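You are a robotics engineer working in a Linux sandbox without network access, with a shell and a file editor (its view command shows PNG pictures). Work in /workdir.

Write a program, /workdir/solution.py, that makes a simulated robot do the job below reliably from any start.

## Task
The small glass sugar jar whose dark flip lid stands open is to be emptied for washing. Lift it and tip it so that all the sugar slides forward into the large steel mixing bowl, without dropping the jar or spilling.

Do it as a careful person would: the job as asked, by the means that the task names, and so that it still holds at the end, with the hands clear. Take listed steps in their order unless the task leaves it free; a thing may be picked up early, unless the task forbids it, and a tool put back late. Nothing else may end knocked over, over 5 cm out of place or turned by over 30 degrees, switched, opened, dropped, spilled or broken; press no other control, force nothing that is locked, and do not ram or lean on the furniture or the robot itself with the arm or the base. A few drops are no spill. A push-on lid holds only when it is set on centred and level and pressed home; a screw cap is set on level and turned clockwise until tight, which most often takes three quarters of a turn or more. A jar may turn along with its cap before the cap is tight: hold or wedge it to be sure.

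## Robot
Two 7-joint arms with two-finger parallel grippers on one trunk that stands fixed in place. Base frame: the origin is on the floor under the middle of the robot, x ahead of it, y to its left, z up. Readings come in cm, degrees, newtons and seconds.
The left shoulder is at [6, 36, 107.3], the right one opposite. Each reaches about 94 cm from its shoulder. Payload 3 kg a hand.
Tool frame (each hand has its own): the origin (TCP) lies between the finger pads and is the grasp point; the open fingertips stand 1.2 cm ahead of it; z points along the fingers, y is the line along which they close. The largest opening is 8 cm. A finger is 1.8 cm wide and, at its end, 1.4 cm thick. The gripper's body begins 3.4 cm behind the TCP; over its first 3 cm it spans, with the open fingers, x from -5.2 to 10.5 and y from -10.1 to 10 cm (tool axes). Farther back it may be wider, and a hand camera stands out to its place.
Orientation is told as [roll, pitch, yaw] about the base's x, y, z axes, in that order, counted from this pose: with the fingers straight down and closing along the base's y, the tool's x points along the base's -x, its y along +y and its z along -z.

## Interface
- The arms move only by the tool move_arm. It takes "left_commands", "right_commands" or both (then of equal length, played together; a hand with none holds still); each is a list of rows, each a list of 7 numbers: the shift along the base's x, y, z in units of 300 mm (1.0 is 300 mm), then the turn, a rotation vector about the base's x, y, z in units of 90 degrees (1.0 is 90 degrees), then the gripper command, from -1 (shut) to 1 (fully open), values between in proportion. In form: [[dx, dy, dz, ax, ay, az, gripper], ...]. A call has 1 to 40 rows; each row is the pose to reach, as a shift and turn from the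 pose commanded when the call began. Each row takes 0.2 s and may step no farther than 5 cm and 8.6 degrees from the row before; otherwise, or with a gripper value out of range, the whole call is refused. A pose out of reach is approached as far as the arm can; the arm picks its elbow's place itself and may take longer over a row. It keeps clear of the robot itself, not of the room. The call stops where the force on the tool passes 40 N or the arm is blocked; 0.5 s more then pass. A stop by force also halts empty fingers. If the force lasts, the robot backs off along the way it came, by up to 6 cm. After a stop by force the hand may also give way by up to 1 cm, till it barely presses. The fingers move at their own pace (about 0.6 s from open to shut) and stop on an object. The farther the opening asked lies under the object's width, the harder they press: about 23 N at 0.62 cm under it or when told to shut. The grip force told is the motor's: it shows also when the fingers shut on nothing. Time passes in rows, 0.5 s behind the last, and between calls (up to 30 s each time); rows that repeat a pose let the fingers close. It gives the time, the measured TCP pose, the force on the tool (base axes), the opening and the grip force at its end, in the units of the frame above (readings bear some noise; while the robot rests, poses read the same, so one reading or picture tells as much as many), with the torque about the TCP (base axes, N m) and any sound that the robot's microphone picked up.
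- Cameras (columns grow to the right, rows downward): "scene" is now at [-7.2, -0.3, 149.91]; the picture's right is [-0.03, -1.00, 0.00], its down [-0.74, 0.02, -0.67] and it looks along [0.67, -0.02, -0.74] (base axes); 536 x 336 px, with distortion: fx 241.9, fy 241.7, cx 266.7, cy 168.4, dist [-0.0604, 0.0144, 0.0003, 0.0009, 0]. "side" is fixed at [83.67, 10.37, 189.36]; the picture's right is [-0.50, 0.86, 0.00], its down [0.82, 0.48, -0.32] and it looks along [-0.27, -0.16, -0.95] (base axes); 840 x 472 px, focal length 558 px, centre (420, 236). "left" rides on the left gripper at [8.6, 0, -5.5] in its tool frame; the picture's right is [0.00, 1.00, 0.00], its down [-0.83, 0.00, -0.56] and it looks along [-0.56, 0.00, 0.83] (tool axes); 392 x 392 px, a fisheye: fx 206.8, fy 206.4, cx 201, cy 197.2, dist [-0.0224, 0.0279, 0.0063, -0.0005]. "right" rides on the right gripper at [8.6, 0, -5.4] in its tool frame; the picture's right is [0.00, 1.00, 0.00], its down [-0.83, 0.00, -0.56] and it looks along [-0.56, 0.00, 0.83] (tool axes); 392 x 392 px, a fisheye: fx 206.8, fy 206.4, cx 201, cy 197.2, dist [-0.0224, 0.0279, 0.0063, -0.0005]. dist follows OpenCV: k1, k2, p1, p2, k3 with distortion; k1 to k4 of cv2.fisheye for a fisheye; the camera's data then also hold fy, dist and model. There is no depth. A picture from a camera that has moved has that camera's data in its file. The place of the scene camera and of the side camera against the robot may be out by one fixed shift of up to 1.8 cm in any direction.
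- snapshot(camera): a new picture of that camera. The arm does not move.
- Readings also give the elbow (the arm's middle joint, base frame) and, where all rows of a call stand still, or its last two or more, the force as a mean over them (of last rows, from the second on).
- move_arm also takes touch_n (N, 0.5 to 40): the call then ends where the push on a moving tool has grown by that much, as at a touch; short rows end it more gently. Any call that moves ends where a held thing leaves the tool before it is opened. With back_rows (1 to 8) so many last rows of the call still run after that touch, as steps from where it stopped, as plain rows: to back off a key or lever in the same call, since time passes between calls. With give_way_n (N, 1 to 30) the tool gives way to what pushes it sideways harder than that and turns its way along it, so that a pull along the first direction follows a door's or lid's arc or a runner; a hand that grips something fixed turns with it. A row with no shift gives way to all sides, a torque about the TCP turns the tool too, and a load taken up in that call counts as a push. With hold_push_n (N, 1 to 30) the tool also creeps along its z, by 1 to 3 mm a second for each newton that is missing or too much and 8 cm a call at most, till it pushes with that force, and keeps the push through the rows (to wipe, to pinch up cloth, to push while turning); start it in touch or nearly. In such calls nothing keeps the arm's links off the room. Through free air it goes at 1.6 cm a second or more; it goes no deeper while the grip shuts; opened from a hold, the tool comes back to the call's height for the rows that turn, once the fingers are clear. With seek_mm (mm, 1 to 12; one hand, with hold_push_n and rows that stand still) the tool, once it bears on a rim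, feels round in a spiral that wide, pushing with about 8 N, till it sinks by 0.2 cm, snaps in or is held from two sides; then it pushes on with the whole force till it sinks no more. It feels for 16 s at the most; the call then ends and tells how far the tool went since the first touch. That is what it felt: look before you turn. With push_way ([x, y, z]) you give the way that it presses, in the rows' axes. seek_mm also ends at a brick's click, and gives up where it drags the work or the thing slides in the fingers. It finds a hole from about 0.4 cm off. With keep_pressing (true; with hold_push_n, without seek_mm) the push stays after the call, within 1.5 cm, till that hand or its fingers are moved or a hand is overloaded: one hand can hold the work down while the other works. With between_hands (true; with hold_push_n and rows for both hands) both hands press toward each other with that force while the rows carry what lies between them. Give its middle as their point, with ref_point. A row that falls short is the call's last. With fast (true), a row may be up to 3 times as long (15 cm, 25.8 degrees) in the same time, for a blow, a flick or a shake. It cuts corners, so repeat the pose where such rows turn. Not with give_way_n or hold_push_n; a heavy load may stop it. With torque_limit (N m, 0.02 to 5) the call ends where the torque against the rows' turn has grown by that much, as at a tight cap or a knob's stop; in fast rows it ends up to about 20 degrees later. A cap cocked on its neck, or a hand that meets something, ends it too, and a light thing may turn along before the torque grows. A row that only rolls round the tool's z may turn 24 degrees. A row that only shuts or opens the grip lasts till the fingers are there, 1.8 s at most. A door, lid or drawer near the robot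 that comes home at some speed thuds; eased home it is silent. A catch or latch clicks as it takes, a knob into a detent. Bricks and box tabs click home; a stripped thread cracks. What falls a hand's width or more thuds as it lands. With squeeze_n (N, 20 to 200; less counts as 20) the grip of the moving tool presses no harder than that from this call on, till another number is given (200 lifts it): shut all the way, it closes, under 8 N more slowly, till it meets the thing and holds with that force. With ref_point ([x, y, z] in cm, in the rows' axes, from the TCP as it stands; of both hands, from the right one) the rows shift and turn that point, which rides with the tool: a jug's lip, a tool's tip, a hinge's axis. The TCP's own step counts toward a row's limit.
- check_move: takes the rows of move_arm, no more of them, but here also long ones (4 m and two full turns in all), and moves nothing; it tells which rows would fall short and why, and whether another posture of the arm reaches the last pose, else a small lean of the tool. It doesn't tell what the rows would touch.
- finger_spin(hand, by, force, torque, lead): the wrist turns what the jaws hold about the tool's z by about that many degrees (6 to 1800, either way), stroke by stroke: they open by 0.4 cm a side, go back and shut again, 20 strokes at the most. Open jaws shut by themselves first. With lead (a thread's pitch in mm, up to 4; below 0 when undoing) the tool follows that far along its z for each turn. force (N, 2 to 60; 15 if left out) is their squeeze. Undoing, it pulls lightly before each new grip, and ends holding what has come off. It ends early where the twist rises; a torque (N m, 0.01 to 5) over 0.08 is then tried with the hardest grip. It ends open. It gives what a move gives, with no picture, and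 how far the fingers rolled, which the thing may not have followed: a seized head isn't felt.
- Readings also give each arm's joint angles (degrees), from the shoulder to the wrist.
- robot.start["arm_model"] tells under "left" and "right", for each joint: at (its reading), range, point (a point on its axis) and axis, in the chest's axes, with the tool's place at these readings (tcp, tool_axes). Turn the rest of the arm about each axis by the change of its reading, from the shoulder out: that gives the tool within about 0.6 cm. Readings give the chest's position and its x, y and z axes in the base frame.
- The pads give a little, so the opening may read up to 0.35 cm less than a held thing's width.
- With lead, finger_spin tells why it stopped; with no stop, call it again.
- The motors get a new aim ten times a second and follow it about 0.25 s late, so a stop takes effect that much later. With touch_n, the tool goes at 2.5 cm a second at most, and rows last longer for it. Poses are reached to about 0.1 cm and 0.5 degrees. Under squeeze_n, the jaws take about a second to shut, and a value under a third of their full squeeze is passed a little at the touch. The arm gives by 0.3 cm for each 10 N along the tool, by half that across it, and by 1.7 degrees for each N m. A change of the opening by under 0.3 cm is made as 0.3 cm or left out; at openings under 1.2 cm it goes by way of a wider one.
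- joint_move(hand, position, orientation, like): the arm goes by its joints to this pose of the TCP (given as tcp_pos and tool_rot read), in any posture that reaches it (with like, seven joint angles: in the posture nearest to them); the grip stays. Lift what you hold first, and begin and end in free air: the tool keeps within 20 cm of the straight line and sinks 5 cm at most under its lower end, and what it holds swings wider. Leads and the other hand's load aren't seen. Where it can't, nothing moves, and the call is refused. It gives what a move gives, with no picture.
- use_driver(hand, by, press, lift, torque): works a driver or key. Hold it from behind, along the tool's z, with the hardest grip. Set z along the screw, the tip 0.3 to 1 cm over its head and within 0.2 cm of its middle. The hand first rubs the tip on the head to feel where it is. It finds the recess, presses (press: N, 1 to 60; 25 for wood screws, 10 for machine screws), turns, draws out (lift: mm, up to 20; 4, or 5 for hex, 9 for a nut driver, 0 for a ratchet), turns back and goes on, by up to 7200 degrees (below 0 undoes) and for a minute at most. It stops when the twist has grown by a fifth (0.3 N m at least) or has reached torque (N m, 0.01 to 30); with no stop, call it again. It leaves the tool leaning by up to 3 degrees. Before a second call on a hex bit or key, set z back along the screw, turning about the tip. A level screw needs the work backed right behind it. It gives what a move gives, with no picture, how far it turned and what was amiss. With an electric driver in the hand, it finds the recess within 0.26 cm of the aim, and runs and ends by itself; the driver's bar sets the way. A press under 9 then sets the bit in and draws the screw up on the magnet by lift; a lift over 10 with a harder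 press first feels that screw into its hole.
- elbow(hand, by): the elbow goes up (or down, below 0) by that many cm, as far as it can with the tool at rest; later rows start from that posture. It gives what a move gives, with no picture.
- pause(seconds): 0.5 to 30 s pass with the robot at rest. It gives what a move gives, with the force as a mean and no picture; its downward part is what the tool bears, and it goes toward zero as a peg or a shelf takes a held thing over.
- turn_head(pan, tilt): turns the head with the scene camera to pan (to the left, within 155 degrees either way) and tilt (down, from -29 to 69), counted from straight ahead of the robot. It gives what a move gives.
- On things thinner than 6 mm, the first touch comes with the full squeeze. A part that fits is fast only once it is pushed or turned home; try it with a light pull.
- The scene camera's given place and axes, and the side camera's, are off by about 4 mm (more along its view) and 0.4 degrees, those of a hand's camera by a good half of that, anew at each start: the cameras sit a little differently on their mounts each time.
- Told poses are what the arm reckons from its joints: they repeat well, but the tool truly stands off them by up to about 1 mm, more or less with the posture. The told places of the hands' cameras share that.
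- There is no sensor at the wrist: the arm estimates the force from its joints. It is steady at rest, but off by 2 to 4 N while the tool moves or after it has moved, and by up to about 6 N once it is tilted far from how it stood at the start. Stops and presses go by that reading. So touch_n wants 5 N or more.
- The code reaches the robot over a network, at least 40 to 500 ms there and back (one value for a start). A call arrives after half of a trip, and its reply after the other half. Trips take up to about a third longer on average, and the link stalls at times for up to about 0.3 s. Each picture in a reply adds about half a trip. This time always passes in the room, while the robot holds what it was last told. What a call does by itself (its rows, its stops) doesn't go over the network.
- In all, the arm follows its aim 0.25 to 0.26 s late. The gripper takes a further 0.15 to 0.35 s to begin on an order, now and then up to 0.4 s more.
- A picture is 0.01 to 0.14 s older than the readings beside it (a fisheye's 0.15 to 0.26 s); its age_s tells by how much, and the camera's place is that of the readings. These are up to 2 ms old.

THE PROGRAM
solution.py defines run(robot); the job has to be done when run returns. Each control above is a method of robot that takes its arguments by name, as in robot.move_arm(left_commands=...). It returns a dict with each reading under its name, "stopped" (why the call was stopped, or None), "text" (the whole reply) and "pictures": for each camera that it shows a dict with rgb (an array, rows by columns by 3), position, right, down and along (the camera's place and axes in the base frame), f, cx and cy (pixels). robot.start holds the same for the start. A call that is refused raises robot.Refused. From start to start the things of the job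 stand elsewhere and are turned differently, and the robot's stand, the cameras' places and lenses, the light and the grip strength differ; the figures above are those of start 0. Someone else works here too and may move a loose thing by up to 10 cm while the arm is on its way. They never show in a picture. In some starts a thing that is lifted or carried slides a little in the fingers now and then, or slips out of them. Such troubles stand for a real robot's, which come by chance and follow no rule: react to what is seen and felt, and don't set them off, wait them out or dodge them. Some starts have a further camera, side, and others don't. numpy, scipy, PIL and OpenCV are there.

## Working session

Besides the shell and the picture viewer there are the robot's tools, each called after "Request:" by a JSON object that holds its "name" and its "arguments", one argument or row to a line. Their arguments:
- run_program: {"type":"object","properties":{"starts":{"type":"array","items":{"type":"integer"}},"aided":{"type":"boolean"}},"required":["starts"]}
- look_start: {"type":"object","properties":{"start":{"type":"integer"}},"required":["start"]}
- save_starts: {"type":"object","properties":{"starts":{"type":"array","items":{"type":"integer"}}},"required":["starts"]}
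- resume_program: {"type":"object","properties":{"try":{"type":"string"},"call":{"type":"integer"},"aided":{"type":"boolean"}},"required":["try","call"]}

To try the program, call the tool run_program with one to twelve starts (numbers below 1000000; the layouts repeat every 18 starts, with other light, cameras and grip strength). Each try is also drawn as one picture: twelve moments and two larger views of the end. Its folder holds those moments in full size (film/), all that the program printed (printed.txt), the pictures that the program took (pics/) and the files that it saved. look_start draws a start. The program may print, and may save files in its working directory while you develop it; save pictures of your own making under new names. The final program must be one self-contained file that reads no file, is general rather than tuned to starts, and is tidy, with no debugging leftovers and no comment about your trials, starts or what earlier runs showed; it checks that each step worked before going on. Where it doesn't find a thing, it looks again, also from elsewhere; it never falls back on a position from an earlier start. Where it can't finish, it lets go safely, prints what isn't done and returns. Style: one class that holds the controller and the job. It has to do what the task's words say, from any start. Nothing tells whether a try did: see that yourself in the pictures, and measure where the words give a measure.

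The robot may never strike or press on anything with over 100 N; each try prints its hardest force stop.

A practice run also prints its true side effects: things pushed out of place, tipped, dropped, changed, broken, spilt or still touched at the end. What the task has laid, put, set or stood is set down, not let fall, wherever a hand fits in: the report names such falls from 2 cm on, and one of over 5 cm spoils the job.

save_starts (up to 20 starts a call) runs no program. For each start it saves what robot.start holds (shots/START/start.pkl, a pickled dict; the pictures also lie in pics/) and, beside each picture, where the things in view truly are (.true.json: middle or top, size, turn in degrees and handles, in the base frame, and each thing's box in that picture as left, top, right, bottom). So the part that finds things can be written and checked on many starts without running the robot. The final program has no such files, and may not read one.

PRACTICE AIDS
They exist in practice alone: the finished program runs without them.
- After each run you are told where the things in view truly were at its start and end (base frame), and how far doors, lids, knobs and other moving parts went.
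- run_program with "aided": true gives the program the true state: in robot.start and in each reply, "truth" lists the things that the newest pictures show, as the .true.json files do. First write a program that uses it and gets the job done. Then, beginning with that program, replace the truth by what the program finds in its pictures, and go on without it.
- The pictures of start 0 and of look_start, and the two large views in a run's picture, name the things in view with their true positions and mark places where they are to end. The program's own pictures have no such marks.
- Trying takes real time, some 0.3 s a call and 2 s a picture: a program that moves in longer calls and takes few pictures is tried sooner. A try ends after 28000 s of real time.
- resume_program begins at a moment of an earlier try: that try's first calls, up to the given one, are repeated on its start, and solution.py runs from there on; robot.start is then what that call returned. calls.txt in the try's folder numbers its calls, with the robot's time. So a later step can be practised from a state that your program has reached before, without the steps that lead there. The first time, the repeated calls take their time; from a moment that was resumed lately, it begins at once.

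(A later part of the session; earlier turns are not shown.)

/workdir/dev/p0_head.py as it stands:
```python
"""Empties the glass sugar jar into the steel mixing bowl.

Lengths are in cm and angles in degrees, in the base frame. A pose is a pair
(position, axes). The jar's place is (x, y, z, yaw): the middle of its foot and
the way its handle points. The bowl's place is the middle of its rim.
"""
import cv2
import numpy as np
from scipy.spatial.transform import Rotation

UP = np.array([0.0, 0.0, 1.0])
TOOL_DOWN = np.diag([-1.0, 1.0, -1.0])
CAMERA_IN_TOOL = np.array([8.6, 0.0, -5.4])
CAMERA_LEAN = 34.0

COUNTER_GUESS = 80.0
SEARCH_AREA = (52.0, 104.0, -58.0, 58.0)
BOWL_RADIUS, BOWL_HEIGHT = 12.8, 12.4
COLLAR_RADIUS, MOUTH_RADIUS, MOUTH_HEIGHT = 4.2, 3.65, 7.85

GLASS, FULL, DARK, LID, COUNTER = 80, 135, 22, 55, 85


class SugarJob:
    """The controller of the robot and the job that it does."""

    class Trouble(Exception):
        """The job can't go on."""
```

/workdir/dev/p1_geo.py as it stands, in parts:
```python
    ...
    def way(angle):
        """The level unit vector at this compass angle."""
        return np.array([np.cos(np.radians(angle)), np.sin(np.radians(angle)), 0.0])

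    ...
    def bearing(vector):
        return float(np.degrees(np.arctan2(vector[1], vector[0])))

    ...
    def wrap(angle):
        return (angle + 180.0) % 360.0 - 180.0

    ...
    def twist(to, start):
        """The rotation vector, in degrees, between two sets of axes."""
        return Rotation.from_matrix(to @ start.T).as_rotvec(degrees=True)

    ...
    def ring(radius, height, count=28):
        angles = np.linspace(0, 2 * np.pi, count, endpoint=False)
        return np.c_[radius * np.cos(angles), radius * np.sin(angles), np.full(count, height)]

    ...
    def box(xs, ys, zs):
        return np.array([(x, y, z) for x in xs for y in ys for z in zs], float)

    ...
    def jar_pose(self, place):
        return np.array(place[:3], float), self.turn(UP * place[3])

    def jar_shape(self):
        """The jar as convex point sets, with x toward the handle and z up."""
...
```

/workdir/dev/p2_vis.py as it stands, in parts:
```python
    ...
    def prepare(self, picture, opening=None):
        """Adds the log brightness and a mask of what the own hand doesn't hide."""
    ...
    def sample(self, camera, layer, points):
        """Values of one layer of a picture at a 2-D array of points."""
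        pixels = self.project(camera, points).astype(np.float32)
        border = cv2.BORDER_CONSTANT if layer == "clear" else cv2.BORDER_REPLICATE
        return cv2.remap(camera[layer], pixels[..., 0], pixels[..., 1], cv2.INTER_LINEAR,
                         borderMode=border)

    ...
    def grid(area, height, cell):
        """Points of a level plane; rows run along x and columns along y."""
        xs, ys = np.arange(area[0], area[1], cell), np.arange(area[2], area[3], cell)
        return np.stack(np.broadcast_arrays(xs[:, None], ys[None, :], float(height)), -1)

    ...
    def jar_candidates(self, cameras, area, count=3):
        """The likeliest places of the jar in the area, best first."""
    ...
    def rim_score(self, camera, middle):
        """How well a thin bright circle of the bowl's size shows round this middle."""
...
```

```bash
cd /workdir/dev; cat > p3_mot.py <<'E'
    # ------------------------------------------------------------------ motion

    def call(self, control, **arguments):
        reply = getattr(self.robot, control)(**arguments)
        if "right_tcp_pos" in reply:
            self.reading = reply
        return reply

    def measured(self, hand):
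        tilt = Rotation.from_euler("xyz", self.reading[hand + "_tool_rot"], degrees=True)
        return np.array(self.reading[hand + "_tcp_pos"]), tilt.as_matrix() @ TOOL_DOWN

    def opening(self, hand):
        return self.reading[hand + "_opening"]

    def joints(self, hand):
        return np.array(self.reading[hand + "_joint angles"])

    def look(self, name):
        picture = self.call("snapshot", camera=name)["pictures"][name]
        return self.prepare(picture, self.opening(name) if name in self.arms else None)

    def read_arm(self, hand):
        """The arm's joints as lines in the base frame, at their start readings."""
        start = self.robot.start
        model = {key: np.array(value) for key, value in start["arm_model"][hand].items()}
        origin, chest = np.array(start["chest position"]), np.array(start["chest axes"])
        axis = model["axis"] @ chest
        return {"at": model["at"], "range": model["range"], "point": model["point"] @ chest + origin,
                "axis": axis / np.linalg.norm(axis, axis=1, keepdims=True),
                "tcp": model["tcp"] @ chest + origin,
                "axes": Rotation.from_matrix((model["tool_axes"] @ chest).T).as_matrix()}

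    def forward(self, hand, joints):
        """The tool's pose at these joint angles, and each joint's point and axis."""
        arm, axes, shift, lines = self.arms[hand], np.eye(3), np.zeros(3), []
        for point, axis, angle in zip(arm["point"], arm["axis"], joints - arm["at"]):
            lines.append((axes @ point + shift, axes @ axis))
            step = self.turn(axis * angle)
            shift, axes = shift + axes @ (point - step @ point), axes @ step
        return (axes @ arm["tcp"] + shift, axes @ arm["axes"]), np.array(lines)

    def solve(self, hand, poses, joints):
        """Joint angles for each pose in turn, well inside their ranges, or None."""
        low, high = (self.arms[hand]["range"] + (JOINT_MARGIN, -JOINT_MARGIN)).T
        low[3] = LEAST_ELBOW_BEND
        joints, postures = np.array(joints, float), []
        for position, axes in poses:
            for _ in range(60):
                tool, lines = self.forward(hand, joints)
                error = np.r_[position - tool[0], 20 * cv2.Rodrigues(axes @ tool[1].T)[0].ravel()]
                miss = np.linalg.norm(error)
                if miss < 0.1:
                    break
                error *= min(1, 10 / miss)
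                jacobian = np.vstack([np.cross(lines[:, 1], tool[0] - lines[:, 0]).T, 20 * lines[:, 1].T])
                for _ in range(3):
                    step = np.degrees(jacobian.T @ np.linalg.solve(jacobian @ jacobian.T + 4 * np.eye(6), error))
                    held = (joints + step < low) & (step < 0) | (joints + step > high) & (step > 0)
                    if not held.any():
                        break
                    jacobian[:, held] = 0
                joints = np.clip(joints + step, low, high)
            else:
                return None
            postures.append(joints)
        return postures

    def outward(self, hand, point):
        """The compass angle of a point as seen from the shoulder."""
        return self.bearing(point[:3] - self.arms[hand]["point"][0])

    def posture(self, hand, point, template):
        """A rough posture from a template, swung round toward a point."""
        swing = self.outward(hand, point) * self.arms[hand]["axis"][0][2]
        return np.array(template, float) + np.eye(7)[0] * swing

    def rows(self, hand, poses):
        position, axes = self.aim[hand]
        rows, last = [], np.zeros(3)
        for target, target_axes in poses:
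            turn = self.twist(target_axes, axes)
            other_way = turn * (1 - 360 / max(np.linalg.norm(turn), 1e-6))
            last = min(turn, other_way, key=lambda v: np.linalg.norm(v - last))
            rows.append([*((target - position) / 30).tolist(), *(last / 90).tolist(),
                         self.gap[hand] / 4 - 1])
        return {hand + "_commands": rows}

    def in_reach(self, hand, poses):
        return "fall short" not in self.call("check_move", **self.rows(hand, poses))["text"]

    def arrived(self, hand, pose):
        """Takes note of where a move ended and tells whether that is where it should."""
        position, axes = self.measured(hand)
        good = (not self.reading["stopped"] and np.linalg.norm(position - pose[0]) < 0.7
                and np.linalg.norm(self.twist(axes, pose[1])) < 3)
        self.aim[hand] = pose if good else (position, axes)
        return good

    def move(self, hand, *poses, step=2.5, angle=5.0, rest=0, **options):
        """Goes through the poses in rows of at most step cm and angle degrees."""
        path = [self.aim[hand]]
        for target, target_axes in poses:
            position, axes = path[-1]
            turn = self.twist(target_axes, axes)
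            count = int(np.ceil(max(np.linalg.norm(target - position) / step,
                                    np.linalg.norm(turn) / angle, 1) - 1e-6))
            path += [(position + (target - position) * share, self.turn(turn * share) @ axes)
                     for share in np.arange(1, count + 1) / count]
        path = path[1:] + path[-1:] * rest
        for first in range(0, len(path), 40):
            part = path[first:first + 40]
            self.call("move_arm", **self.rows(hand, part), **options)
            if not self.arrived(hand, part[-1]):
                return False
        return True

    def shifted(self, hand, shift):
        return self.aim[hand][0] + shift, self.aim[hand][1]

    def set_gap(self, hand, gap):
        self.gap[hand] = gap
        self.move(hand, self.aim[hand], rest=3)

    def rise(self, hand):
        """Lifts the empty hand above everything on the counter, a little toward the robot."""
        climb = self.counter + TRAVEL_HEIGHT - self.aim[hand][0][2]
        if climb > 1:
            inward = -self.way(self.outward(hand, self.aim[hand][0]))
            self.move(hand, self.shifted(hand, climb * UP + 0.25 * climb * inward), step=3.5)

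    def swing(self, hand, pose, joints):
        """Brings the empty hand through free air to a pose, in the posture given."""
        self.rise(hand)
        orientation = Rotation.from_matrix(pose[1] @ TOOL_DOWN).as_euler("xyz", degrees=True)
        try:
            self.call("joint_move", hand=hand, position=pose[0].tolist(),
                      orientation=orientation.tolist(), like=joints.tolist())
        except self.robot.Refused:
            return self.in_reach(hand, [pose]) and self.move(hand, pose)
        return self.arrived(hand, pose)

E
cat > p4_init.py <<'E'
    def __init__(self, robot):
        self.robot, self.reading = robot, robot.start
        self.arms = {hand: self.read_arm(hand) for hand in ("left", "right")}
        self.aim = {hand: self.measured(hand) for hand in self.arms}
        self.gap = {hand: 8.0 for hand in self.arms}
        self.hand, self.watcher = "right", "left"
        self.counter = COUNTER_GUESS
        self.jar = self.bowl = self.held = None
        self.emptied = False
        shape = self.jar_shape()
        parts = [shape["body"], shape["collar"], *shape["mouth"], shape["lid"], *shape["handle"]]
        self.jar_points = np.vstack(parts)
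        self.jar_splits = np.cumsum([len(part) for part in parts])[:-1]
        self.hand_points = np.vstack([
            self.box((-5.2, 4), np.linspace(-10.1, 10.1, 7), (-3.4, -7, -11)),
            self.box((7, 11), (-3, 3), (-3.4, -8.5)),
            *(self.ring(6.5, z, 8) for z in (-15, -20, -25, -30))])

E
cat > e4.py <<'E'
    def pour_path(self,B,side,phi,d0,d1,short,top=140):
        a=self.outward('right',np.r_[B,0]); out=[]
        G=np.array([6.7,0,5.6]); RG=self.axes(180,15,True)
        for th in np.linspace(0,top,15):
            h=a+side*(90+d0+(d1-d0)*th/top)
            J=self.turn(self.way(h+90)*th)@self.turn(UP*(h-side*phi+180))
            lip=3.65*self.way(180+side*phi)+[0,0,7.85]
            L=np.array([*B,np.interp(th,[0,50,90,140],[102.3,99,96+phi/30,97+phi/30])])-short*self.way(a)-1.5*self.way(h)
            c=L-J@lip; out.append((c+J@G,J@RG))
        return out
JOINT_MARGIN=7; LEAST_ELBOW_BEND=34; TRAVEL_HEIGHT=30
def run(robot):
    import time
    J=SugarJob(robot); f=open('reach.txt','w')
    J.move('left',(np.array([58,60,132.]),J.axes(-80,75)))
    for side,head,seed in [(1,55,(0,35,-15,110,120,65,30)),(-1,-30,(10,35,10,110,-120,65,-30))]:
        pose=(np.array([74,-24,110.]),J.axes(head,15,True))
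        q=J.solve('right',[pose],J.posture('right',pose[0],seed))[0]
        J.swing('right',pose,q); J.move('right',J.shifted('right',-9*UP)); print(side,J.joints('right'),file=f)
        for phi,d0,d1 in [(0,-20,20),(15,-15,15),(15,-25,35),(25,-10,10),(25,-10,30),(35,0,0),(35,0,20),(45,0,0),(45,10,10),(45,0,-20),(55,0,0),(55,20,-20),(70,0,0),(70,25,-20),(90,0,0),(90,25,-15),(90,-20,-20)]:
            row=''
            for d in (68,73,78,82,85,88,91,94,97,100):
                B=np.array([6,-36])+d*J.way(37)[:2]
                r=J.call('check_move',**J.rows('right',J.pour_path(B,side,phi,d0,d1,0)))
                t=r['text']; row+=' ok ' if 'fall short' not in t else ' '+('S' if 'stretched' in t else 'J' if 'joint' in t else '?')+'%-2s'%t.split('row ')[1].split()[0].strip(',')
                if 'fall short' in t and 'stretched' not in t: last=t
            print(side,phi,d0,d1,'\t',row,file=f)
        print(last,file=f)
E
cat p0_head.py p4_init.py p1_geo.py p2_vis.py p3_mot.py e4.py > ../solution.py
```

```text
(no output)
```

Request:
{"name": "run_program", "arguments": {
  "starts": [2],
  "aided": true
}}

```text
start 2: the program ran to its end; ended at 51 s after 346 calls; force stops 0; side effects: none; picture: runs/005_start2/film.png
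truly, at the start (base frame, cm): glass sugar jar middle [72.4, -27.0, 84.5], turned -4.0 degrees; steel mixing bowl middle [77.0, 13.0, 86.2], turned -90.0 degrees; sugar jar lid middle [76.0, -27.3, 92.9], turned to 85.0 degrees (shut 0.0, open 85.0)
truly, at the end (base frame, cm): glass sugar jar middle [72.4, -27.0, 84.5], turned -4.0 degrees; steel mixing bowl middle [77.0, 13.0, 86.2], turned -90.0 degrees; sugar jar lid middle [76.0, -27.3, 92.9], turned to 85.0 degrees (shut 0.0, open 85.0); induction plate heat dial middle [96.4, -36.0, 83.7], turned to 210.0 degrees (shut 210.0, open 0.0); garlic bulb middle [93.5, -8.5, 82.6], turned -70.0 degrees; tomato middle [95.2, -1.2, 82.6]; ginger root middle [93.5, -53.0, 81.1], turned -10.0 degrees; tomato middle [95.6, 8.7, 82.6]; wok middle [116.7, -32.8, 93.1], turned -82.0 degrees; induction plate middle [114.0, -28.0, 83.2], turned -90.0 degrees
truly, parts that move: sugar jar lid turns from 0 (shut) to 85 (open) degrees: 85 at the start, 85 to 85 on the way, 85 at the end; induction plate heat dial turns from 210 (shut) to 0 (open) degrees: 210 at the start, 210 to 210 on the way, 210 at the end
```

```bash
cd /workdir; d=$(ls -d runs/* | tail -1); ls $d; cat $d/reach.txt | cut -c1-400
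```

```text
calls.txt
film
film.png
pics
printed.txt
reach.txt
solution.py
1 [ 12.6  22.2 -13.5 113.5 108.1  58.4  45.7]
1 0 -20 20 	  ok  ok  S7  S4  S2  S1  S1  S1  S1  S1 
1 15 -15 15 	  ok  ok  ok  ok  ok  S4  S1  S1  S1  S1 
1 15 -25 35 	  ok  ok  ok  ok  S7  S5  S4  S2  S1  S1 
1 25 -10 10 	  ok  ok  ok  ok  ok  ok  S4  S1  S1  S1 
1 25 -10 30 	  ok  ok  ok  ok  ok  S5  S2  S1  S1  S1 
1 35 0 0 	  ok  ok  ok  ok  ok  ok  ok  S1  S1  S1 
1 35 0 20 	  ok  ok  ok  ok  ok  ok  S2  S1  S1  S1 
1 45 0 0 	  ok  ok  ok  ok  ok  ok  ok  ok  S1  S1 
1 45 10 10 	  ok  ok  ok  ok  ok  ok  S1  S1  S1  S1 
1 45 0 -20 	  ok  ok  ok  ok  ok  ok  S14 J13 S1  S1 
1 55 0 0 	  ok  ok  ok  ok  ok  ok  ok  ok  ok  S1 
1 55 20 -20 	  ok  ok  ok  ok  ok  ok  S1  S1  S1  S1 
1 70 0 0 	  ok  ok  ok  ok  ok  ok  ok  ok  ok  ok 
1 70 25 -20 	  ok  ok  ok  ok  ok  ok  ok  S1  S1  S1 
1 90 0 0 	  J2  J2  J3  J6  J7  J8  J9  ok  J13 J1 
1 90 25 -15 	  J6  J6  J6  J6  J6  J7  J7  J8  J12 S1 
1 90 -20 -20 	  J1  J1  ok  ok  ok  J13 J8  J3  S1  S1 
right hand would fall short: row 3, 4, 5, 6, 7, 8, 9, 10, 11, 12, 13, 14, 15 (row 3: joint 6 at its end (1 is at the shoulder); short by 0.1 cm and 5.0 degrees; another posture of the arm reaches the last pose)
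-1 [  11.6   20.6    7.1  114.9 -112.1   52.2  -43.6]
-1 0 -20 20 	  ok  ok  S7  S4  S2  S1  S1  S1  S1  S1 
-1 15 -15 15 	  ok  ok  ok  ok  ok  S4  S1  S1  S1  S1 
-1 15 -25 35 	  ok  ok  ok  ok  S7  S5  S4  S2  S1  S1 
-1 25 -10 10 	  ok  ok  ok  ok  ok  ok  S3  S1  S1  S1 
-1 25 -10 30 	  ok  ok  ok  ok  ok  S5  S2  S1  S1  S1 
-1 35 0 0 	  ok  ok  ok  ok  ok  ok  ok  S1  S1  S1 
-1 35 0 20 	  ok  ok  ok  ok  ok  ok  S2  S1  S1  S1 
-1 45 0 0 	  ok  ok  ok  ok  ok  ok  ok  ok  S1  S1 
-1 45 10 10 	  ok  ok  ok  ok  ok  ok  S1  S1  S1  S1 
-1 45 0 -20 	  ok  ok  ok  ok  ok  ok  S14 S13 S1  S1 
-1 55 0 0 	  ok  ok  ok  ok  ok  ok  ok  ok  ok  S1 
-1 55 20 -20 	  ok  ok  ok  ok  ok  ok  S1  S1  S1  S1 
-1 70 0 0 	  ok  ok  ok  ok  ok  ok  ok  ok  ok  ok 
-1 70 25 -20 	  ok  ok  ok  ok  ok  ok  ok  S1  S1  S1 
-1 90 0 0 	  J2  J2  J3  J6  J7  J8  J9  J10 J13 J2 
-1 90 25 -15 	  J6  J6  J6  J6  J6  J7  J7  J13 J12 S1 
-1 90 -20 -20 	  J1  J1  ok  ok  ok  J13 J8  J4  ok  ok 
right hand would fall short: row 4, 5, 6, 7, 8, 9, 10, 11, 12, 13, 14, 15 (row 4: joint 6 at its end (1 is at the shoulder); short by 0.3 cm and 12.0 degrees; another posture of the arm reaches the last pose)
```

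```bash
cd /workdir/dev; cat > p0_head.py <<'E'
"""Empties the glass sugar jar into the steel mixing bowl.

Lengths are in cm and angles in degrees, in the base frame. A pose is a pair
(position, axes). The jar's place is (x, y, z, yaw): the middle of its foot and
the way its handle points. The bowl's place is the middle of its rim.
"""
import itertools

import cv2
import numpy as np
from scipy.spatial.transform import Rotation

UP = np.array([0.0, 0.0, 1.0])

# The robot. Postures are rough joint angles from which the arm's solver starts.
TOOL_DOWN = np.diag([-1.0, 1.0, -1.0])
CAMERA_IN_TOOL = np.array([8.6, 0.0, -5.4])
CAMERA_LEAN = 34.0
JOINT_MARGIN, LEAST_ELBOW_BEND = 7.0, 36.0
HAND_DOWN = (0, 25, 0, 95, 0, 65, 0)
HAND_LEVEL = ((5, 30, -15, 110, 120, 60, 35), (-5, 30, 15, 110, -120, 60, -35),
              (35, 45, -50, 110, 150, 70, 25), (-35, 45, 50, 110, -150, 70, -25))

# The things.
COUNTER_GUESS = 80.0
SEARCH_AREA = (52.0, 104.0, -58.0, 58.0)
TRAVEL_HEIGHT = 32.0
BOWL_RADIUS, BOWL_HEIGHT = 12.8, 12.4
COLLAR_RADIUS, MOUTH_RADIUS, MOUTH_HEIGHT = 4.2, 3.65, 7.85

# The grips, in the jar's own frame.
HANDLE_POINT, HANDLE_PITCH, HANDLE_WIDTH = np.array([6.7, 0.0, 5.6]), 15.0, (0.9, 1.9)
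PINCH_RADIUS, PINCH_HEIGHT, PINCH_PITCH, PINCH_WIDTH = 3.8, 7.6, 65.0, (0.4, 1.6)
FULL_TILT = 140.0

# Grey tones of the jar's model, and the least scores that count as seen.
GLASS, FULL, DARK, LID, COUNTER = 80, 135, 22, 55, 85
JAR_SEEN, BOWL_SEEN = 0.42, 0.3


class SugarJob:
    """The controller of the robot and the job that it does."""

    class Trouble(Exception):
        """The job can't go on."""

E
cat > p5_find.py <<'E'
    # ----------------------------------------------------------------- finding

    @staticmethod
    def around(point, reach):
        return point[0] - reach, point[0] + reach, point[1] - reach, point[1] + reach

    def view_from(self, hand, target, heading, choices):
        """Brings the hand's camera to the first view of target that the arm reaches.

        Each choice is (pitch of the tool, elevation of the camera, distance).
        """
        for pitch, elevation, distance in choices:
            axes = self.axes(heading, pitch)
            pose = target - distance * self.axes(heading, elevation)[:, 2] - axes @ CAMERA_IN_TOOL, axes
            if self.travel(hand, pose, HAND_DOWN):
                break
        return self.look(hand)

    def overviews(self):
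        """Fresh sets of pictures of the counter, each from other places."""
        for x, y, pan in ((72, 20, 0), (80, 42, -25), (66, 8, 25)):
            cameras = []
            for hand, side in (("right", -1), ("left", 1)):
                target = np.array([x, side * y, self.counter])
                cameras.append(self.view_from(hand, target + side * 8 * self.way(90), 0.0,
                                              ((80, 58, 56), (70, 52, 56))))
            self.call("turn_head", pan=pan, tilt=42)
            yield cameras + [self.look("scene")]

    def best_jar(self, cameras, area):
        fits = [self.fit_jar(cameras[:1], place) for place in self.jar_candidates(cameras, area)]
        return max(fits, key=lambda fit: fit[1])

    def survey(self, first=()):
        """Finds the bowl and the jar anywhere on the counter."""
        for cameras in itertools.chain(first, self.overviews()):
            self.bowl, score = self.fit_bowl(cameras, SEARCH_AREA, free_height=True)
            if max(self.rim_score(camera, self.bowl) for camera in cameras) < BOWL_SEEN:
                continue
            if self.jar is None:
                self.counter = self.bowl[2] - BOWL_HEIGHT
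            place = self.jar_candidates(cameras, SEARCH_AREA, count=1)[0]
            place, score = max((self.fit_jar([camera], place) for camera in cameras),
                               key=lambda fit: fit[1])
            if score >= JAR_SEEN:
                self.jar, self.wide_views = place, cameras[:2]
                return
        raise self.Trouble("the jar and the bowl were not both found standing on the counter")

    def watch_bowl(self, close=False):
        """Puts the free hand's camera beside the bowl, or close over it, and finds the bowl."""
        side = 1 if self.watcher == "left" else -1
        if close:
            heading, choices = self.outward(self.watcher, self.bowl), ((85, 62, 34), (72, 56, 34), (60, 50, 36))
        else:
            heading, choices = -70 * side, ((72, 36, 58), (65, 32, 56), (60, 32, 50))
        camera = self.view_from(self.watcher, self.bowl, heading, choices)
        self.find_bowl(camera)
        return camera

    def find_bowl(self, camera=None):
        """Finds the bowl again and tells how far it has moved."""
        for name in (self.watcher, "scene", self.hand):
            place, score = self.fit_bowl([camera or self.look(name)], self.around(self.bowl, 14))
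            if score >= BOWL_SEEN:
                moved = np.linalg.norm((place - self.bowl)[:2])
                self.bowl = place
                return moved
            camera = None
        raise self.Trouble("the bowl is no longer to be seen")

    def inspect_jar(self):
        """Looks at the jar from close by and finds its place and its turn."""
        for _ in range(3):
            target = self.jar[:3] + 8 * UP
            camera = self.view_from(self.hand, target, self.outward(self.hand, target),
                                    ((85, 60, 28), (75, 55, 28), (65, 48, 29), (55, 42, 30), (45, 35, 36)))
            place, score = self.best_jar([camera], self.around(target, 13))
            if score < JAR_SEEN:
                self.survey()
                self.watch_bowl()
                continue
            self.jar, self.jar_views = place, [camera]
            if np.linalg.norm((place - self.jar[0:4])[:2]) < 5 and np.linalg.norm(place[:2] - target[:2]) < 5:
                self.jar, _ = self.fit_jar([camera], place, free_height=True)
                self.counter = self.jar[2]
                return
        raise self.Trouble("the jar was not found standing on the counter")

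    def jar_stays(self, refine=True):
        """Looks once more and tells whether the jar stands where it was last seen."""
        camera = self.look(self.hand)
        place, score = self.fit_jar([camera], self.jar)
        if (score < JAR_SEEN or np.linalg.norm((place - self.jar)[:2]) > 1.5
                or abs(self.wrap(place[3] - self.jar[3])) > 15):
            return False
        if refine:
            self.jar_views.append(camera)
            self.jar, _ = self.fit_jar(self.jar_views[::-1], place, free_height=True)
            self.counter = self.jar[2]
        return True

    def room_on_counter(self):
        """Points of the counter, each with its distance from the front edge and from things."""
        cell = 0.5
        plane = self.grid((SEARCH_AREA[0] - 8, SEARCH_AREA[1], *self.around(self.jar, 45)[2:]),
                          self.counter, cell)
        from_jar = np.linalg.norm((plane - self.jar[:3])[..., :2], axis=2)
        bare = from_jar < 9
        for camera in self.wide_views + self.jar_views[:1]:
            colour = cv2.GaussianBlur(self.sample(camera, "rgb", plane).astype(np.float32), (0, 0), 1.8)
            colour, seen = np.log(colour + 12), self.sample(camera, "clear", plane) > 0
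            near = seen & (from_jar > 7) & (from_jar < 16)
            if near.sum() > 200:
                change = colour - np.median(colour[near], axis=0)
                bare |= seen & (abs(change.mean(2)) < 0.33) & (np.ptp(change, axis=2) < 0.13)
        bare = cv2.morphologyEx(bare.astype(np.uint8), cv2.MORPH_OPEN, np.ones((5, 5)))
        bare = cv2.morphologyEx(bare, cv2.MORPH_CLOSE, np.ones((5, 5)))
        parts = cv2.connectedComponents(bare)[1]
        bare = parts == parts.flat[from_jar.argmin()]
        edge = np.median(plane[bare.argmax(0), 0, 0][bare.any(0)])
        from_edge = plane[..., 0] - edge
        open_space = bare | (from_edge < 3)
        open_space &= np.linalg.norm((plane - self.bowl)[..., :2], axis=2) > BOWL_RADIUS
        from_things = cv2.distanceTransform(open_space.astype(np.uint8), cv2.DIST_L2, 5) * cell
        return plane, from_edge, from_things

E
cat > p6_plan.py <<'E'
    # ---------------------------------------------------------------- planning

    def clear_of_bowl(self, poses):
        for position, axes in poses:
            points = self.hand_points @ axes.T + position - self.bowl
            if np.any((np.hypot(points[:, 0], points[:, 1]) < BOWL_RADIUS + 2) & (points[:, 2] < 2)):
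                return False
        return True

    def handle_path(self, place, skew):
        """Poses that lead to the handle from behind: high, near, level with it, on it."""
        position, axes = self.jar_pose(place)
        grip, back = position + axes @ HANDLE_POINT, self.way(place[3] + skew)
        tool = self.axes(place[3] + skew + 180, HANDLE_PITCH, camera_up=True)
        return [(grip + away * back + up * UP, tool) for away, up in ((9, 27), (7, 5), (3, 0), (0, 0))]

    def plan_handle_grip(self, place, skews=(0, 10, -10, 20, -20)):
        """(skew, posture) for taking the handle with the wrist in front of the jar, or None."""
        for skew in skews:
            path = self.handle_path(place, skew)
            if abs(self.wrap(place[3] + skew)) < 100 or not self.clear_of_bowl(path):
                continue
            lifted = path[-1][0] + (BOWL_HEIGHT + 3) * UP, path[-1][1]
            for template in HAND_LEVEL:
                postures = self.solve(self.hand, path + [lifted], self.posture(self.hand, place, template))
                if postures and all(abs(q[4]) > 50 and q[5] > 15 for q in postures):
                    return skew, postures[0]
        return None

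    def pinch_path(self, place, side):
        """Poses that lead to one side of the collar, leaning away from the lid."""
        tool = self.axes(place[3], PINCH_PITCH)
        grip = place[:3] + PINCH_RADIUS * self.way(place[3] + 90 * side) + PINCH_HEIGHT * UP
        return [(grip - away * tool[:, 2] + up * UP, tool) for away, up in ((11, 4), (4, 0), (0, 0))]

    def turn_path(self, side, spot, angle):
        """Poses that slide the pinched jar, just off the counter, to the spot and turn it there."""
        places = [self.jar] + [np.r_[spot, self.jar[3] + part]
                               for part in np.linspace(0, angle, int(abs(angle) / 10) + 2)]
        return [self.pinch_path(place + (0, 0, 0.8, 0), side)[-1] for place in places]

    def plan_turn(self):
        """(side, spot, angle, posture) that leaves the handle within reach, or None."""
        plane, from_edge, from_things = (a[::4, ::4] for a in self.room_on_counter())
        cost = (np.linalg.norm(plane - self.jar[:3], axis=2) + 6 * np.maximum(0, 16 - from_things)
                + 6 * np.maximum(0, 10 - from_edge))
        usable = (from_edge >= 8) & (from_things >= 13.5)
        spots = plane[usable][np.argsort(cost[usable])]
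        starts = {}
        for side in (-1, 1):
            path = self.pinch_path(self.jar, side)
            postures = self.solve(self.hand, path, self.down_posture(self.hand, path[0], HAND_DOWN))
            if postures and self.clear_of_bowl(path):
                starts[side] = postures
        for spot, off_line, sense in itertools.product(spots[:60], (45, -45, 60, -60, 30, -30), (1, -1)):
            goal = np.r_[spot, self.wrap(self.outward(self.hand, spot) + 180 + off_line)]
            angle = sense * ((sense * (goal[3] - self.jar[3])) % 360)
            if abs(angle) > 200:
                continue
            for side, postures in starts.items():
                path = self.turn_path(side, spot, angle) + self.pinch_path(goal, side)[1::-1]
                if (self.clear_of_bowl(path) and self.solve(self.hand, path[1::2] + path[-1:], postures[-1])
                        and self.plan_handle_grip(goal, skews=(0,))):
                    return side, spot, angle, postures[0]
        return None

    def tool_for(self, jar):
        """The tool's pose that puts the held jar at this pose."""
        axes = jar[1] @ self.held[1].T
        return jar[0] - axes @ self.held[0], axes

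    def pour_pose(self, tilt, slant, short):
        """The tool's pose with the jar tipped over its lip, which lies short of the bowl's middle.

        The jar turns about the line from the shoulder to the bowl. The lip lies
        slant degrees round from the front of the jar, which lengthens the reach.
        """
        side = np.sign(slant)
        outward = self.outward(self.hand, self.bowl)
        toward = outward + 90 * side
        axes = self.turn(self.way(toward + 90) * tilt) @ self.turn(UP * (toward - slant + 180))
        lip = self.bowl - short * self.way(outward) - 1.5 * self.way(toward)
        foot = lip - axes @ (MOUTH_RADIUS * self.way(180 + slant) + MOUTH_HEIGHT * UP)
        position, tool = self.tool_for((foot, axes))
        lowest = min((self.jar_points @ axes[2]).min() + foot[2],
                     (self.hand_points @ tool[2]).min() + position[2])
        return position + (self.bowl[2] + 2.2 - lowest) * UP, tool

    def plan_pour(self):
        """(slant, short) of the most forward pour that the arm reaches with some reserve."""
        side = np.sign(self.joints(self.hand)[4]) * self.arms[self.hand]["axis"][0][2]
        for slant, short in ((15, 3), (25, 3), (35, 3), (45, 3), (45, 5), (55, 5), (70, 5), (70, 7)):
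            path = [self.pour_pose(tilt, side * slant, short - 1.5)
                    for tilt in np.linspace(0, FULL_TILT, 15)]
            if self.in_reach(self.hand, path):
                return side * slant, short
        return None

E
cat > p7_job.py <<'E'
    # --------------------------------------------------------------------- job

    def gripping(self, width):
        return width[0] < self.opening(self.hand) < width[1]

    def lower_to_counter(self, pose):
        """Brings the held jar down to where it should stand and feels for the counter."""
        self.move(self.hand, (pose[0] + 1.5 * UP, pose[1]), step=2.0, angle=4.0) if self.aim[self.hand][0][2] > pose[0][2] + 1.5 else None
        self.move(self.hand, (pose[0] - 1.0 * UP, pose[1]), step=0.3, touch_n=6)

    def let_go(self, gap, away):
        """Opens the fingers and draws them straight back off the jar."""
        self.set_gap(self.hand, gap)
        self.held = None
        position, axes = self.aim[self.hand]
        self.move(self.hand, (position - away * axes[:, 2], axes), step=1.5)

    def turn_jar(self):
        """Pinches the collar and turns the jar till its handle can be taken."""
        plan = self.plan_turn()
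        if plan is None:
            raise self.Trouble("neither the handle nor the collar of the jar can be reached")
        side, spot, angle, posture = plan
        self.gap[self.hand] = 3.0
        if not (self.travel(self.hand, self.pinch_path(self.jar, side)[0], posture, exact=True)
                and self.jar_stays()):
            return
        _, near, pinch = self.pinch_path(self.jar, side)
        if not (self.move(self.hand, near) and self.jar_stays(refine=False)
                and self.move(self.hand, pinch, step=0.6, touch_n=8)):
            self.let_go(3.0, 7)
            return
        self.set_gap(self.hand, 0.0)
        if self.gripping(PINCH_WIDTH):
            lift, shift, *turn = self.turn_path(side, np.r_[spot[:2], self.counter], angle)
            if (self.move(self.hand, lift, step=0.4) and self.move(self.hand, shift, step=1.5)):
                self.move(self.hand, *turn, angle=5.0)
            position, axes = self.aim[self.hand]
            if self.gripping(PINCH_WIDTH):
                self.lower_to_counter((np.r_[position[:2], pinch[0][2]], axes))
            yaw = self.bearing(axes[:, 2])
            self.jar = np.r_[position[:2] - PINCH_RADIUS * self.way(yaw + 90 * side)[:2], self.counter, yaw]
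        self.let_go(3.0, 7)

    def take_handle(self, skew, posture):
        """Takes the jar by its handle and tells whether it is in the fingers."""
        hand = self.hand
        self.gap[hand] = 8.0
        if not (self.travel(hand, self.handle_path(self.jar, skew)[0], posture, exact=True)
                and self.jar_stays(refine=False)):
            return False
        self.gap[hand] = 4.5
        if not (self.move(hand, self.handle_path(self.jar, skew)[1]) and self.jar_stays()):
            return False
        _, _, entry, grip = self.handle_path(self.jar, skew)
        if (self.move(hand, entry, step=1.5) and self.move(hand, grip, step=0.5, touch_n=10)
                and self.jar_stays(refine=False)):
            self.set_gap(hand, 0.0)
            if self.gripping(HANDLE_WIDTH):
                tool = self.axes(180, HANDLE_PITCH, camera_up=True)
                self.held = -tool.T @ HANDLE_POINT, tool.T
                return True
        self.let_go(4.5, 6)
        return False

    def still_held(self):
        self.look(self.hand)
        return self.gripping(HANDLE_WIDTH)

    def pour(self):
        """Lifts the held jar, empties it over the bowl and puts it back."""
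        hand, home = self.hand, self.aim[self.hand]
        over_home = home[0] + (BOWL_HEIGHT + 2.5) * UP, home[1]
        self.still_held()
        if self.move(hand, self.shifted(hand, 2 * UP), step=0.5) and self.still_held():
            if self.move(hand, over_home, step=1.5) and self.still_held():
                self.tip_over_bowl()
        if self.gripping(HANDLE_WIDTH):
            if self.aim[hand][0][2] > home[0][2] + 8:
                self.move(hand, over_home, step=2.0, angle=4.0)
                self.still_held()
            self.lower_to_counter(home)
        self.let_go(4.5, 6)

    def tip_over_bowl(self):
        hand = self.hand
        for _ in range(4):
            self.find_bowl()
            plan = self.plan_pour()
            if plan is None:
                raise self.Trouble("the bowl is out of reach")
            if not (self.move(hand, self.pour_pose(0, *plan), step=1.8, angle=4.0) and self.still_held()):
                return
            if self.find_bowl() < 2:
                break
        tilts = np.arange(0, FULL_TILT + 1, 5)
        poses = [self.pour_pose(tilt, *plan) for tilt in tilts]
        self.move(hand, *poses[1:11]); self.still_held()
        self.find_bowl()
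        self.move(hand, *poses[11:], angle=2.5)
        self.call("pause", seconds=2.0); self.still_held(); self.look(self.watcher)
        self.emptied = True
        self.move(hand, *poses[-2::-1])

    def work(self):
        start = self.robot.start["pictures"]
        cameras = [self.prepare(start[hand], self.opening(hand)) for hand in ("right", "left")]
        self.survey([cameras + [self.prepare(start["scene"])]])
        if self.jar[1] > self.bowl[1]:
            self.hand, self.watcher = "left", "right"
        self.watch_bowl(close=True)
        self.watch_bowl()
        for _ in range(8):
            self.inspect_jar()
            if self.emptied:
                self.watch_bowl(close=True)
                return
            self.find_bowl()
            plan = self.plan_handle_grip(self.jar)
            if plan is None:
                self.turn_jar()
            elif self.take_handle(*plan):
                self.pour()
        raise self.Trouble("the jar could not be emptied")

    def run(self):
        try:
            self.work()
            print("Done: the sugar is in the bowl and the empty jar stands on the counter.")
        except (self.Trouble, self.robot.Refused) as reason:
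            print("Not done:", reason)


def run(robot):
    SugarJob(robot).run()
E
python3 - <<'E'
s=open('/workdir/dev/p3_mot.py').read()
i=s.index('    def rise(self, hand):')
s=s[:i]+'''    def above(self, hand, pose):
        """The pose raised over everything on the counter, and drawn in a little."""
        climb = max(0.0, self.counter + TRAVEL_HEIGHT - pose[0][2])
        return pose[0] + climb * (UP - 0.4 * self.way(self.outward(hand, pose[0]))), pose[1]

    def down_posture(self, hand, pose, template):
        """A posture with the fingers down and the wrist rolled to suit the pose."""
        joints = self.posture(hand, pose[0], template)
        off_line = self.wrap(self.bearing(np.cross(pose[1][:, 1], UP)) - self.outward(hand, pose[0]))
        roll = -off_line * self.arms[hand]["axis"][0][2]
        joints[6] = roll if roll < self.arms[hand]["range"][6][1] else roll - 360
        return joints

    def travel(self, hand, pose, posture, exact=False):
        """Brings the empty hand up, through free air and down to a pose, in a posture like this."""
        high = self.above(hand, pose)
        postures = self.solve(hand, [pose, high], posture if exact else self.down_posture(hand, pose, posture))
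        if not postures:
            return False
        if self.aim[hand][0][2] < self.counter + TRAVEL_HEIGHT - 1:
            self.move(hand, self.above(hand, self.aim[hand]), step=3.5)
        orientation = Rotation.from_matrix(high[1] @ TOOL_DOWN).as_euler("xyz", degrees=True)
        try:
            self.call("joint_move", hand=hand, position=high[0].tolist(),
                      orientation=orientation.tolist(), like=postures[1].tolist())
        except self.robot.Refused:
            return False
        return self.arrived(hand, high) and self.move(hand, pose)

'''
open('/workdir/dev/p3_mot.py','w').write(s)
s=open('/workdir/dev/p4_init.py').read()
s=s.replace("        self.emptied = False\n","        self.wide_views, self.jar_views = [], []\n        self.emptied = False\n")
open('/workdir/dev/p4_init.py','w').write(s)
E
cat > debug.py <<'E'


import pickle, time, traceback, inspect
class Dbg(SugarJob):
    def __init__(self, robot):
        self.f=open('log.txt','w'); self.truth={}; self.shots=[]; self.n=0
        np.set_printoptions(precision=1,suppress=True,linewidth=200)
        super().__init__(robot); self.note(robot.start)
    def log(self,*a): print(*a,file=self.f,flush=True)
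    def note(self,r):
        self.now={t['name']:t for t in r.get('truth',[])}; self.truth.update(self.now)
    def tjar(self):
        t=self.truth.get('glass sugar jar')
        if t and 'yaw' in t: return np.r_[np.array(t['centre'])-1.65*self.way(t['yaw'])-4.5*UP,t['yaw']],t.get('tilt')
        return None,None
    def who(self): return '<'.join(f.function for f in inspect.stack(0)[2:7] if f.function not in('call','look','move','<lambda>','<genexpr>','run','work','wrapper','<module>'))[:44]
    def call(self,control,**k):
        self.n+=1
        try: r=super().call(control,**k)
        except self.robot.Refused as e:
            self.log(self.n,'REFUSED',control,e); raise
        self.note(r) if r.get('pictures') else None
        if control in('move_arm','joint_move','pause'):
            h=k.get('hand') or ('left' if 'left_commands' in k else 'right' if 'right_commands' in k else self.hand)
            snd=[l for l in r['text'].split('\n') if 'sound' in l or 'far as' in l or 'hear' in l]
            self.log(self.n,r['t'],control[:5],h[0],self.who(),np.array(r[h+'_tcp_pos']),'F',r[h+'_wrist_force'],'o',r[h+'_opening'],r[h+'_finger_force'],'q',np.round(r[h+'_joint angles']).astype(int),'STOP '+r['stopped'][:110] if r['stopped'] else '',*snd)
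        elif control=='check_move': self.log(self.n,'check',r['text'][:120])
        return r
    def look(self,name):
        c=super().look(name); T,tilt=self.tjar()
        self.shots.append(dict(n=self.n,name=name,who=self.who(),cam={k:v for k,v in c.items() if k not in('grey','clear')},truth=dict(self.truth),seen=list(self.now),opening=self.opening(name) if name in self.arms else None,jar=self.jar,bowl=self.bowl,held=self.held,aim=dict(self.aim),tool=self.measured(self.hand),emptied=self.emptied,counter=self.counter))
        t=self.now.get('glass sugar jar')
        if t and self.held is not None:
            p,R=self.measured(self.hand); A=R@self.held[1]; c0=p+R@self.held[0]+A@[1.65,0,4.5]
            self.log('   held: true centre off (jar axes)',(np.array(t['centre'])-c0)@A,'tilt true',t.get('tilt'),'model %.0f'%np.degrees(np.arccos(np.clip(A[2,2],-1,1))),'lid',self.now.get('sugar jar lid',{}).get('now'))
        return c
    def fit_jar(self,cams,place,free_height=False):
        p,s=super().fit_jar(cams,place,free_height); T,tilt=self.tjar()
        e=None
        if T is not None: e=p-T; e[3]=self.wrap(e[3]); e[:3]=e[:3]@self.turn(UP*T[3])
        self.log('   fit_jar',self.who(),len(cams),p,'%.2f'%s,'err(r,s,z,yaw)',e); return p,s
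    def fit_bowl(self,*a,**k):
        p,s=super().fit_bowl(*a,**k); t=self.truth.get('steel mixing bowl')
        self.log('   fit_bowl',p,'%.2f'%s,'err',None if not t else p-t['centre']-6.2*UP); return p,s
    def plan_turn(self):
        t=time.process_time(); r=super().plan_turn(); self.log('   plan_turn',r,'%.1fs'%(time.process_time()-t)); return r
    def plan_pour(self):
        r=super().plan_pour(); self.log('   plan_pour',r); return r
def run(robot):
    J=Dbg(robot)
    try: J.run()
    except Exception: J.log(traceback.format_exc()); raise
    finally: pickle.dump(J.shots,open('shots.pkl','wb'))
E
cat > build.sh <<'E'
#!/bin/bash
cd /workdir/dev
cat p0_head.py p4_init.py p1_geo.py p2_vis.py p3_mot.py p5_find.py p6_plan.py p7_job.py > clean.py
if [ "$1" = clean ]; then cp clean.py ../solution.py; else cat clean.py debug.py > ../solution.py; fi
python3 -m py_compile ../solution.py; rm -rf ../__pycache__
E
chmod +x build.sh; ./build.sh
```

```text
(no output)
```

Request:
{"name": "run_program", "arguments": {
  "starts": [0,4],
  "aided": true
}}

```text
start 0: the program ran to its end; ended at 150 s after 93 calls; force stops 0; side effects: none; picture: runs/006_start0/film.png
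truly, at the start (base frame, cm): glass sugar jar middle [85.9, -16.3, 84.5], turned 6.0 degrees; steel mixing bowl middle [75.0, 17.2, 86.2], turned -2.0 degrees
truly, at the end (base frame, cm): glass sugar jar middle [77.4, -21.3, 84.5], turned -105.0 degrees; steel mixing bowl middle [75.0, 17.2, 86.2], turned -2.0 degrees; sugar jar lid middle [76.5, -24.8, 92.9], turned to 84.9 degrees (shut 0.0, open 85.0); induction plate heat dial middle [96.4, -31.0, 83.7], turned to 210.0 degrees (shut 210.0, open 0.0); ginger root middle [93.5, -48.0, 81.1], turned -10.0 degrees; dial middle [95.0, -56.0, 84.8], turned to 0.0 degrees (shut 0.0, open 355.0); kitchen timer middle [95.0, -56.0, 81.7], turned -100.0 degrees; garlic bulb middle [93.5, -3.5, 82.6], turned -70.0 degrees; small sauce bowl middle [94.5, -67.0, 82.5], turned -120.0 degrees; pepper mill middle [105.0, -60.0, 86.1], turned -90.0 degrees; pepper mill's head middle [105.0, -60.0, 94.7], turned to 0.0 degrees (shut 0.0, open 360.0); induction plate middle [114.0, -23.0, 83.2], turned -90.0 degrees; wok middle [116.7, -27.8, 93.1], turned -82.0 degrees; tomato middle [95.2, 3.8, 82.6]
truly, parts that move: sugar jar lid turns from 0 (shut) to 85 (open) degrees: 85 at the start, 84.9 to 85 on the way, 84.9 at the end; induction plate heat dial turns from 210 (shut) to 0 (open) degrees: 210 at the start, 210 to 210 on the way, 210 at the end; dial turns from 0 (shut) to 355 (open) degrees: 0 at the start, 0 to 0 on the way, 0 at the end; pepper mill's head turns from 0 (shut) to 360 (open) degrees: 0 at the start, 0 to 0 on the way, 0 at the end
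Not done: the jar could not be emptied

start 4: the program ran to its end; ended at 161 s after 113 calls; force stops 0; side effects: sugar jar tipped; sugar jar is still touched; picture: runs/006_start4/film.png
truly, at the start (base frame, cm): glass sugar jar middle [91.5, -35.8, 84.5], turned -114.0 degrees; steel mixing bowl middle [78.9, 14.2, 86.2], turned -89.0 degrees
truly, at the end (base frame, cm): glass sugar jar middle [46.5, -18.2, 118.8], turned 10.0 degrees; steel mixing bowl middle [78.9, 14.2, 86.2], turned -89.0 degrees; sugar jar lid middle [38.8, -18.9, 123.1], turned to 76.2 degrees (shut 0.0, open 85.0)
truly, parts that move: sugar jar lid turns from 0 (shut) to 85 (open) degrees: 85 at the start, 76.2 to 85 on the way, 76.2 at the end; induction plate heat dial turns from 210 (shut) to 0 (open) degrees: 210 at the start, 210 to 210 on the way, 210 at the end; dial turns from 0 (shut) to 355 (open) degrees: 0 at the start, 0 to 0 on the way, 0 at the end; pepper mill's head turns from 0 (shut) to 360 (open) degrees: 0 at the start, 0 to 0 on the way, 0 at the end; rice cooker heat dial turns from 210 (shut) to 0 (open) degrees: 210 at the start, 210 to 210 on the way, 210 at the end
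Not done: the jar was not found standing on the counter
```

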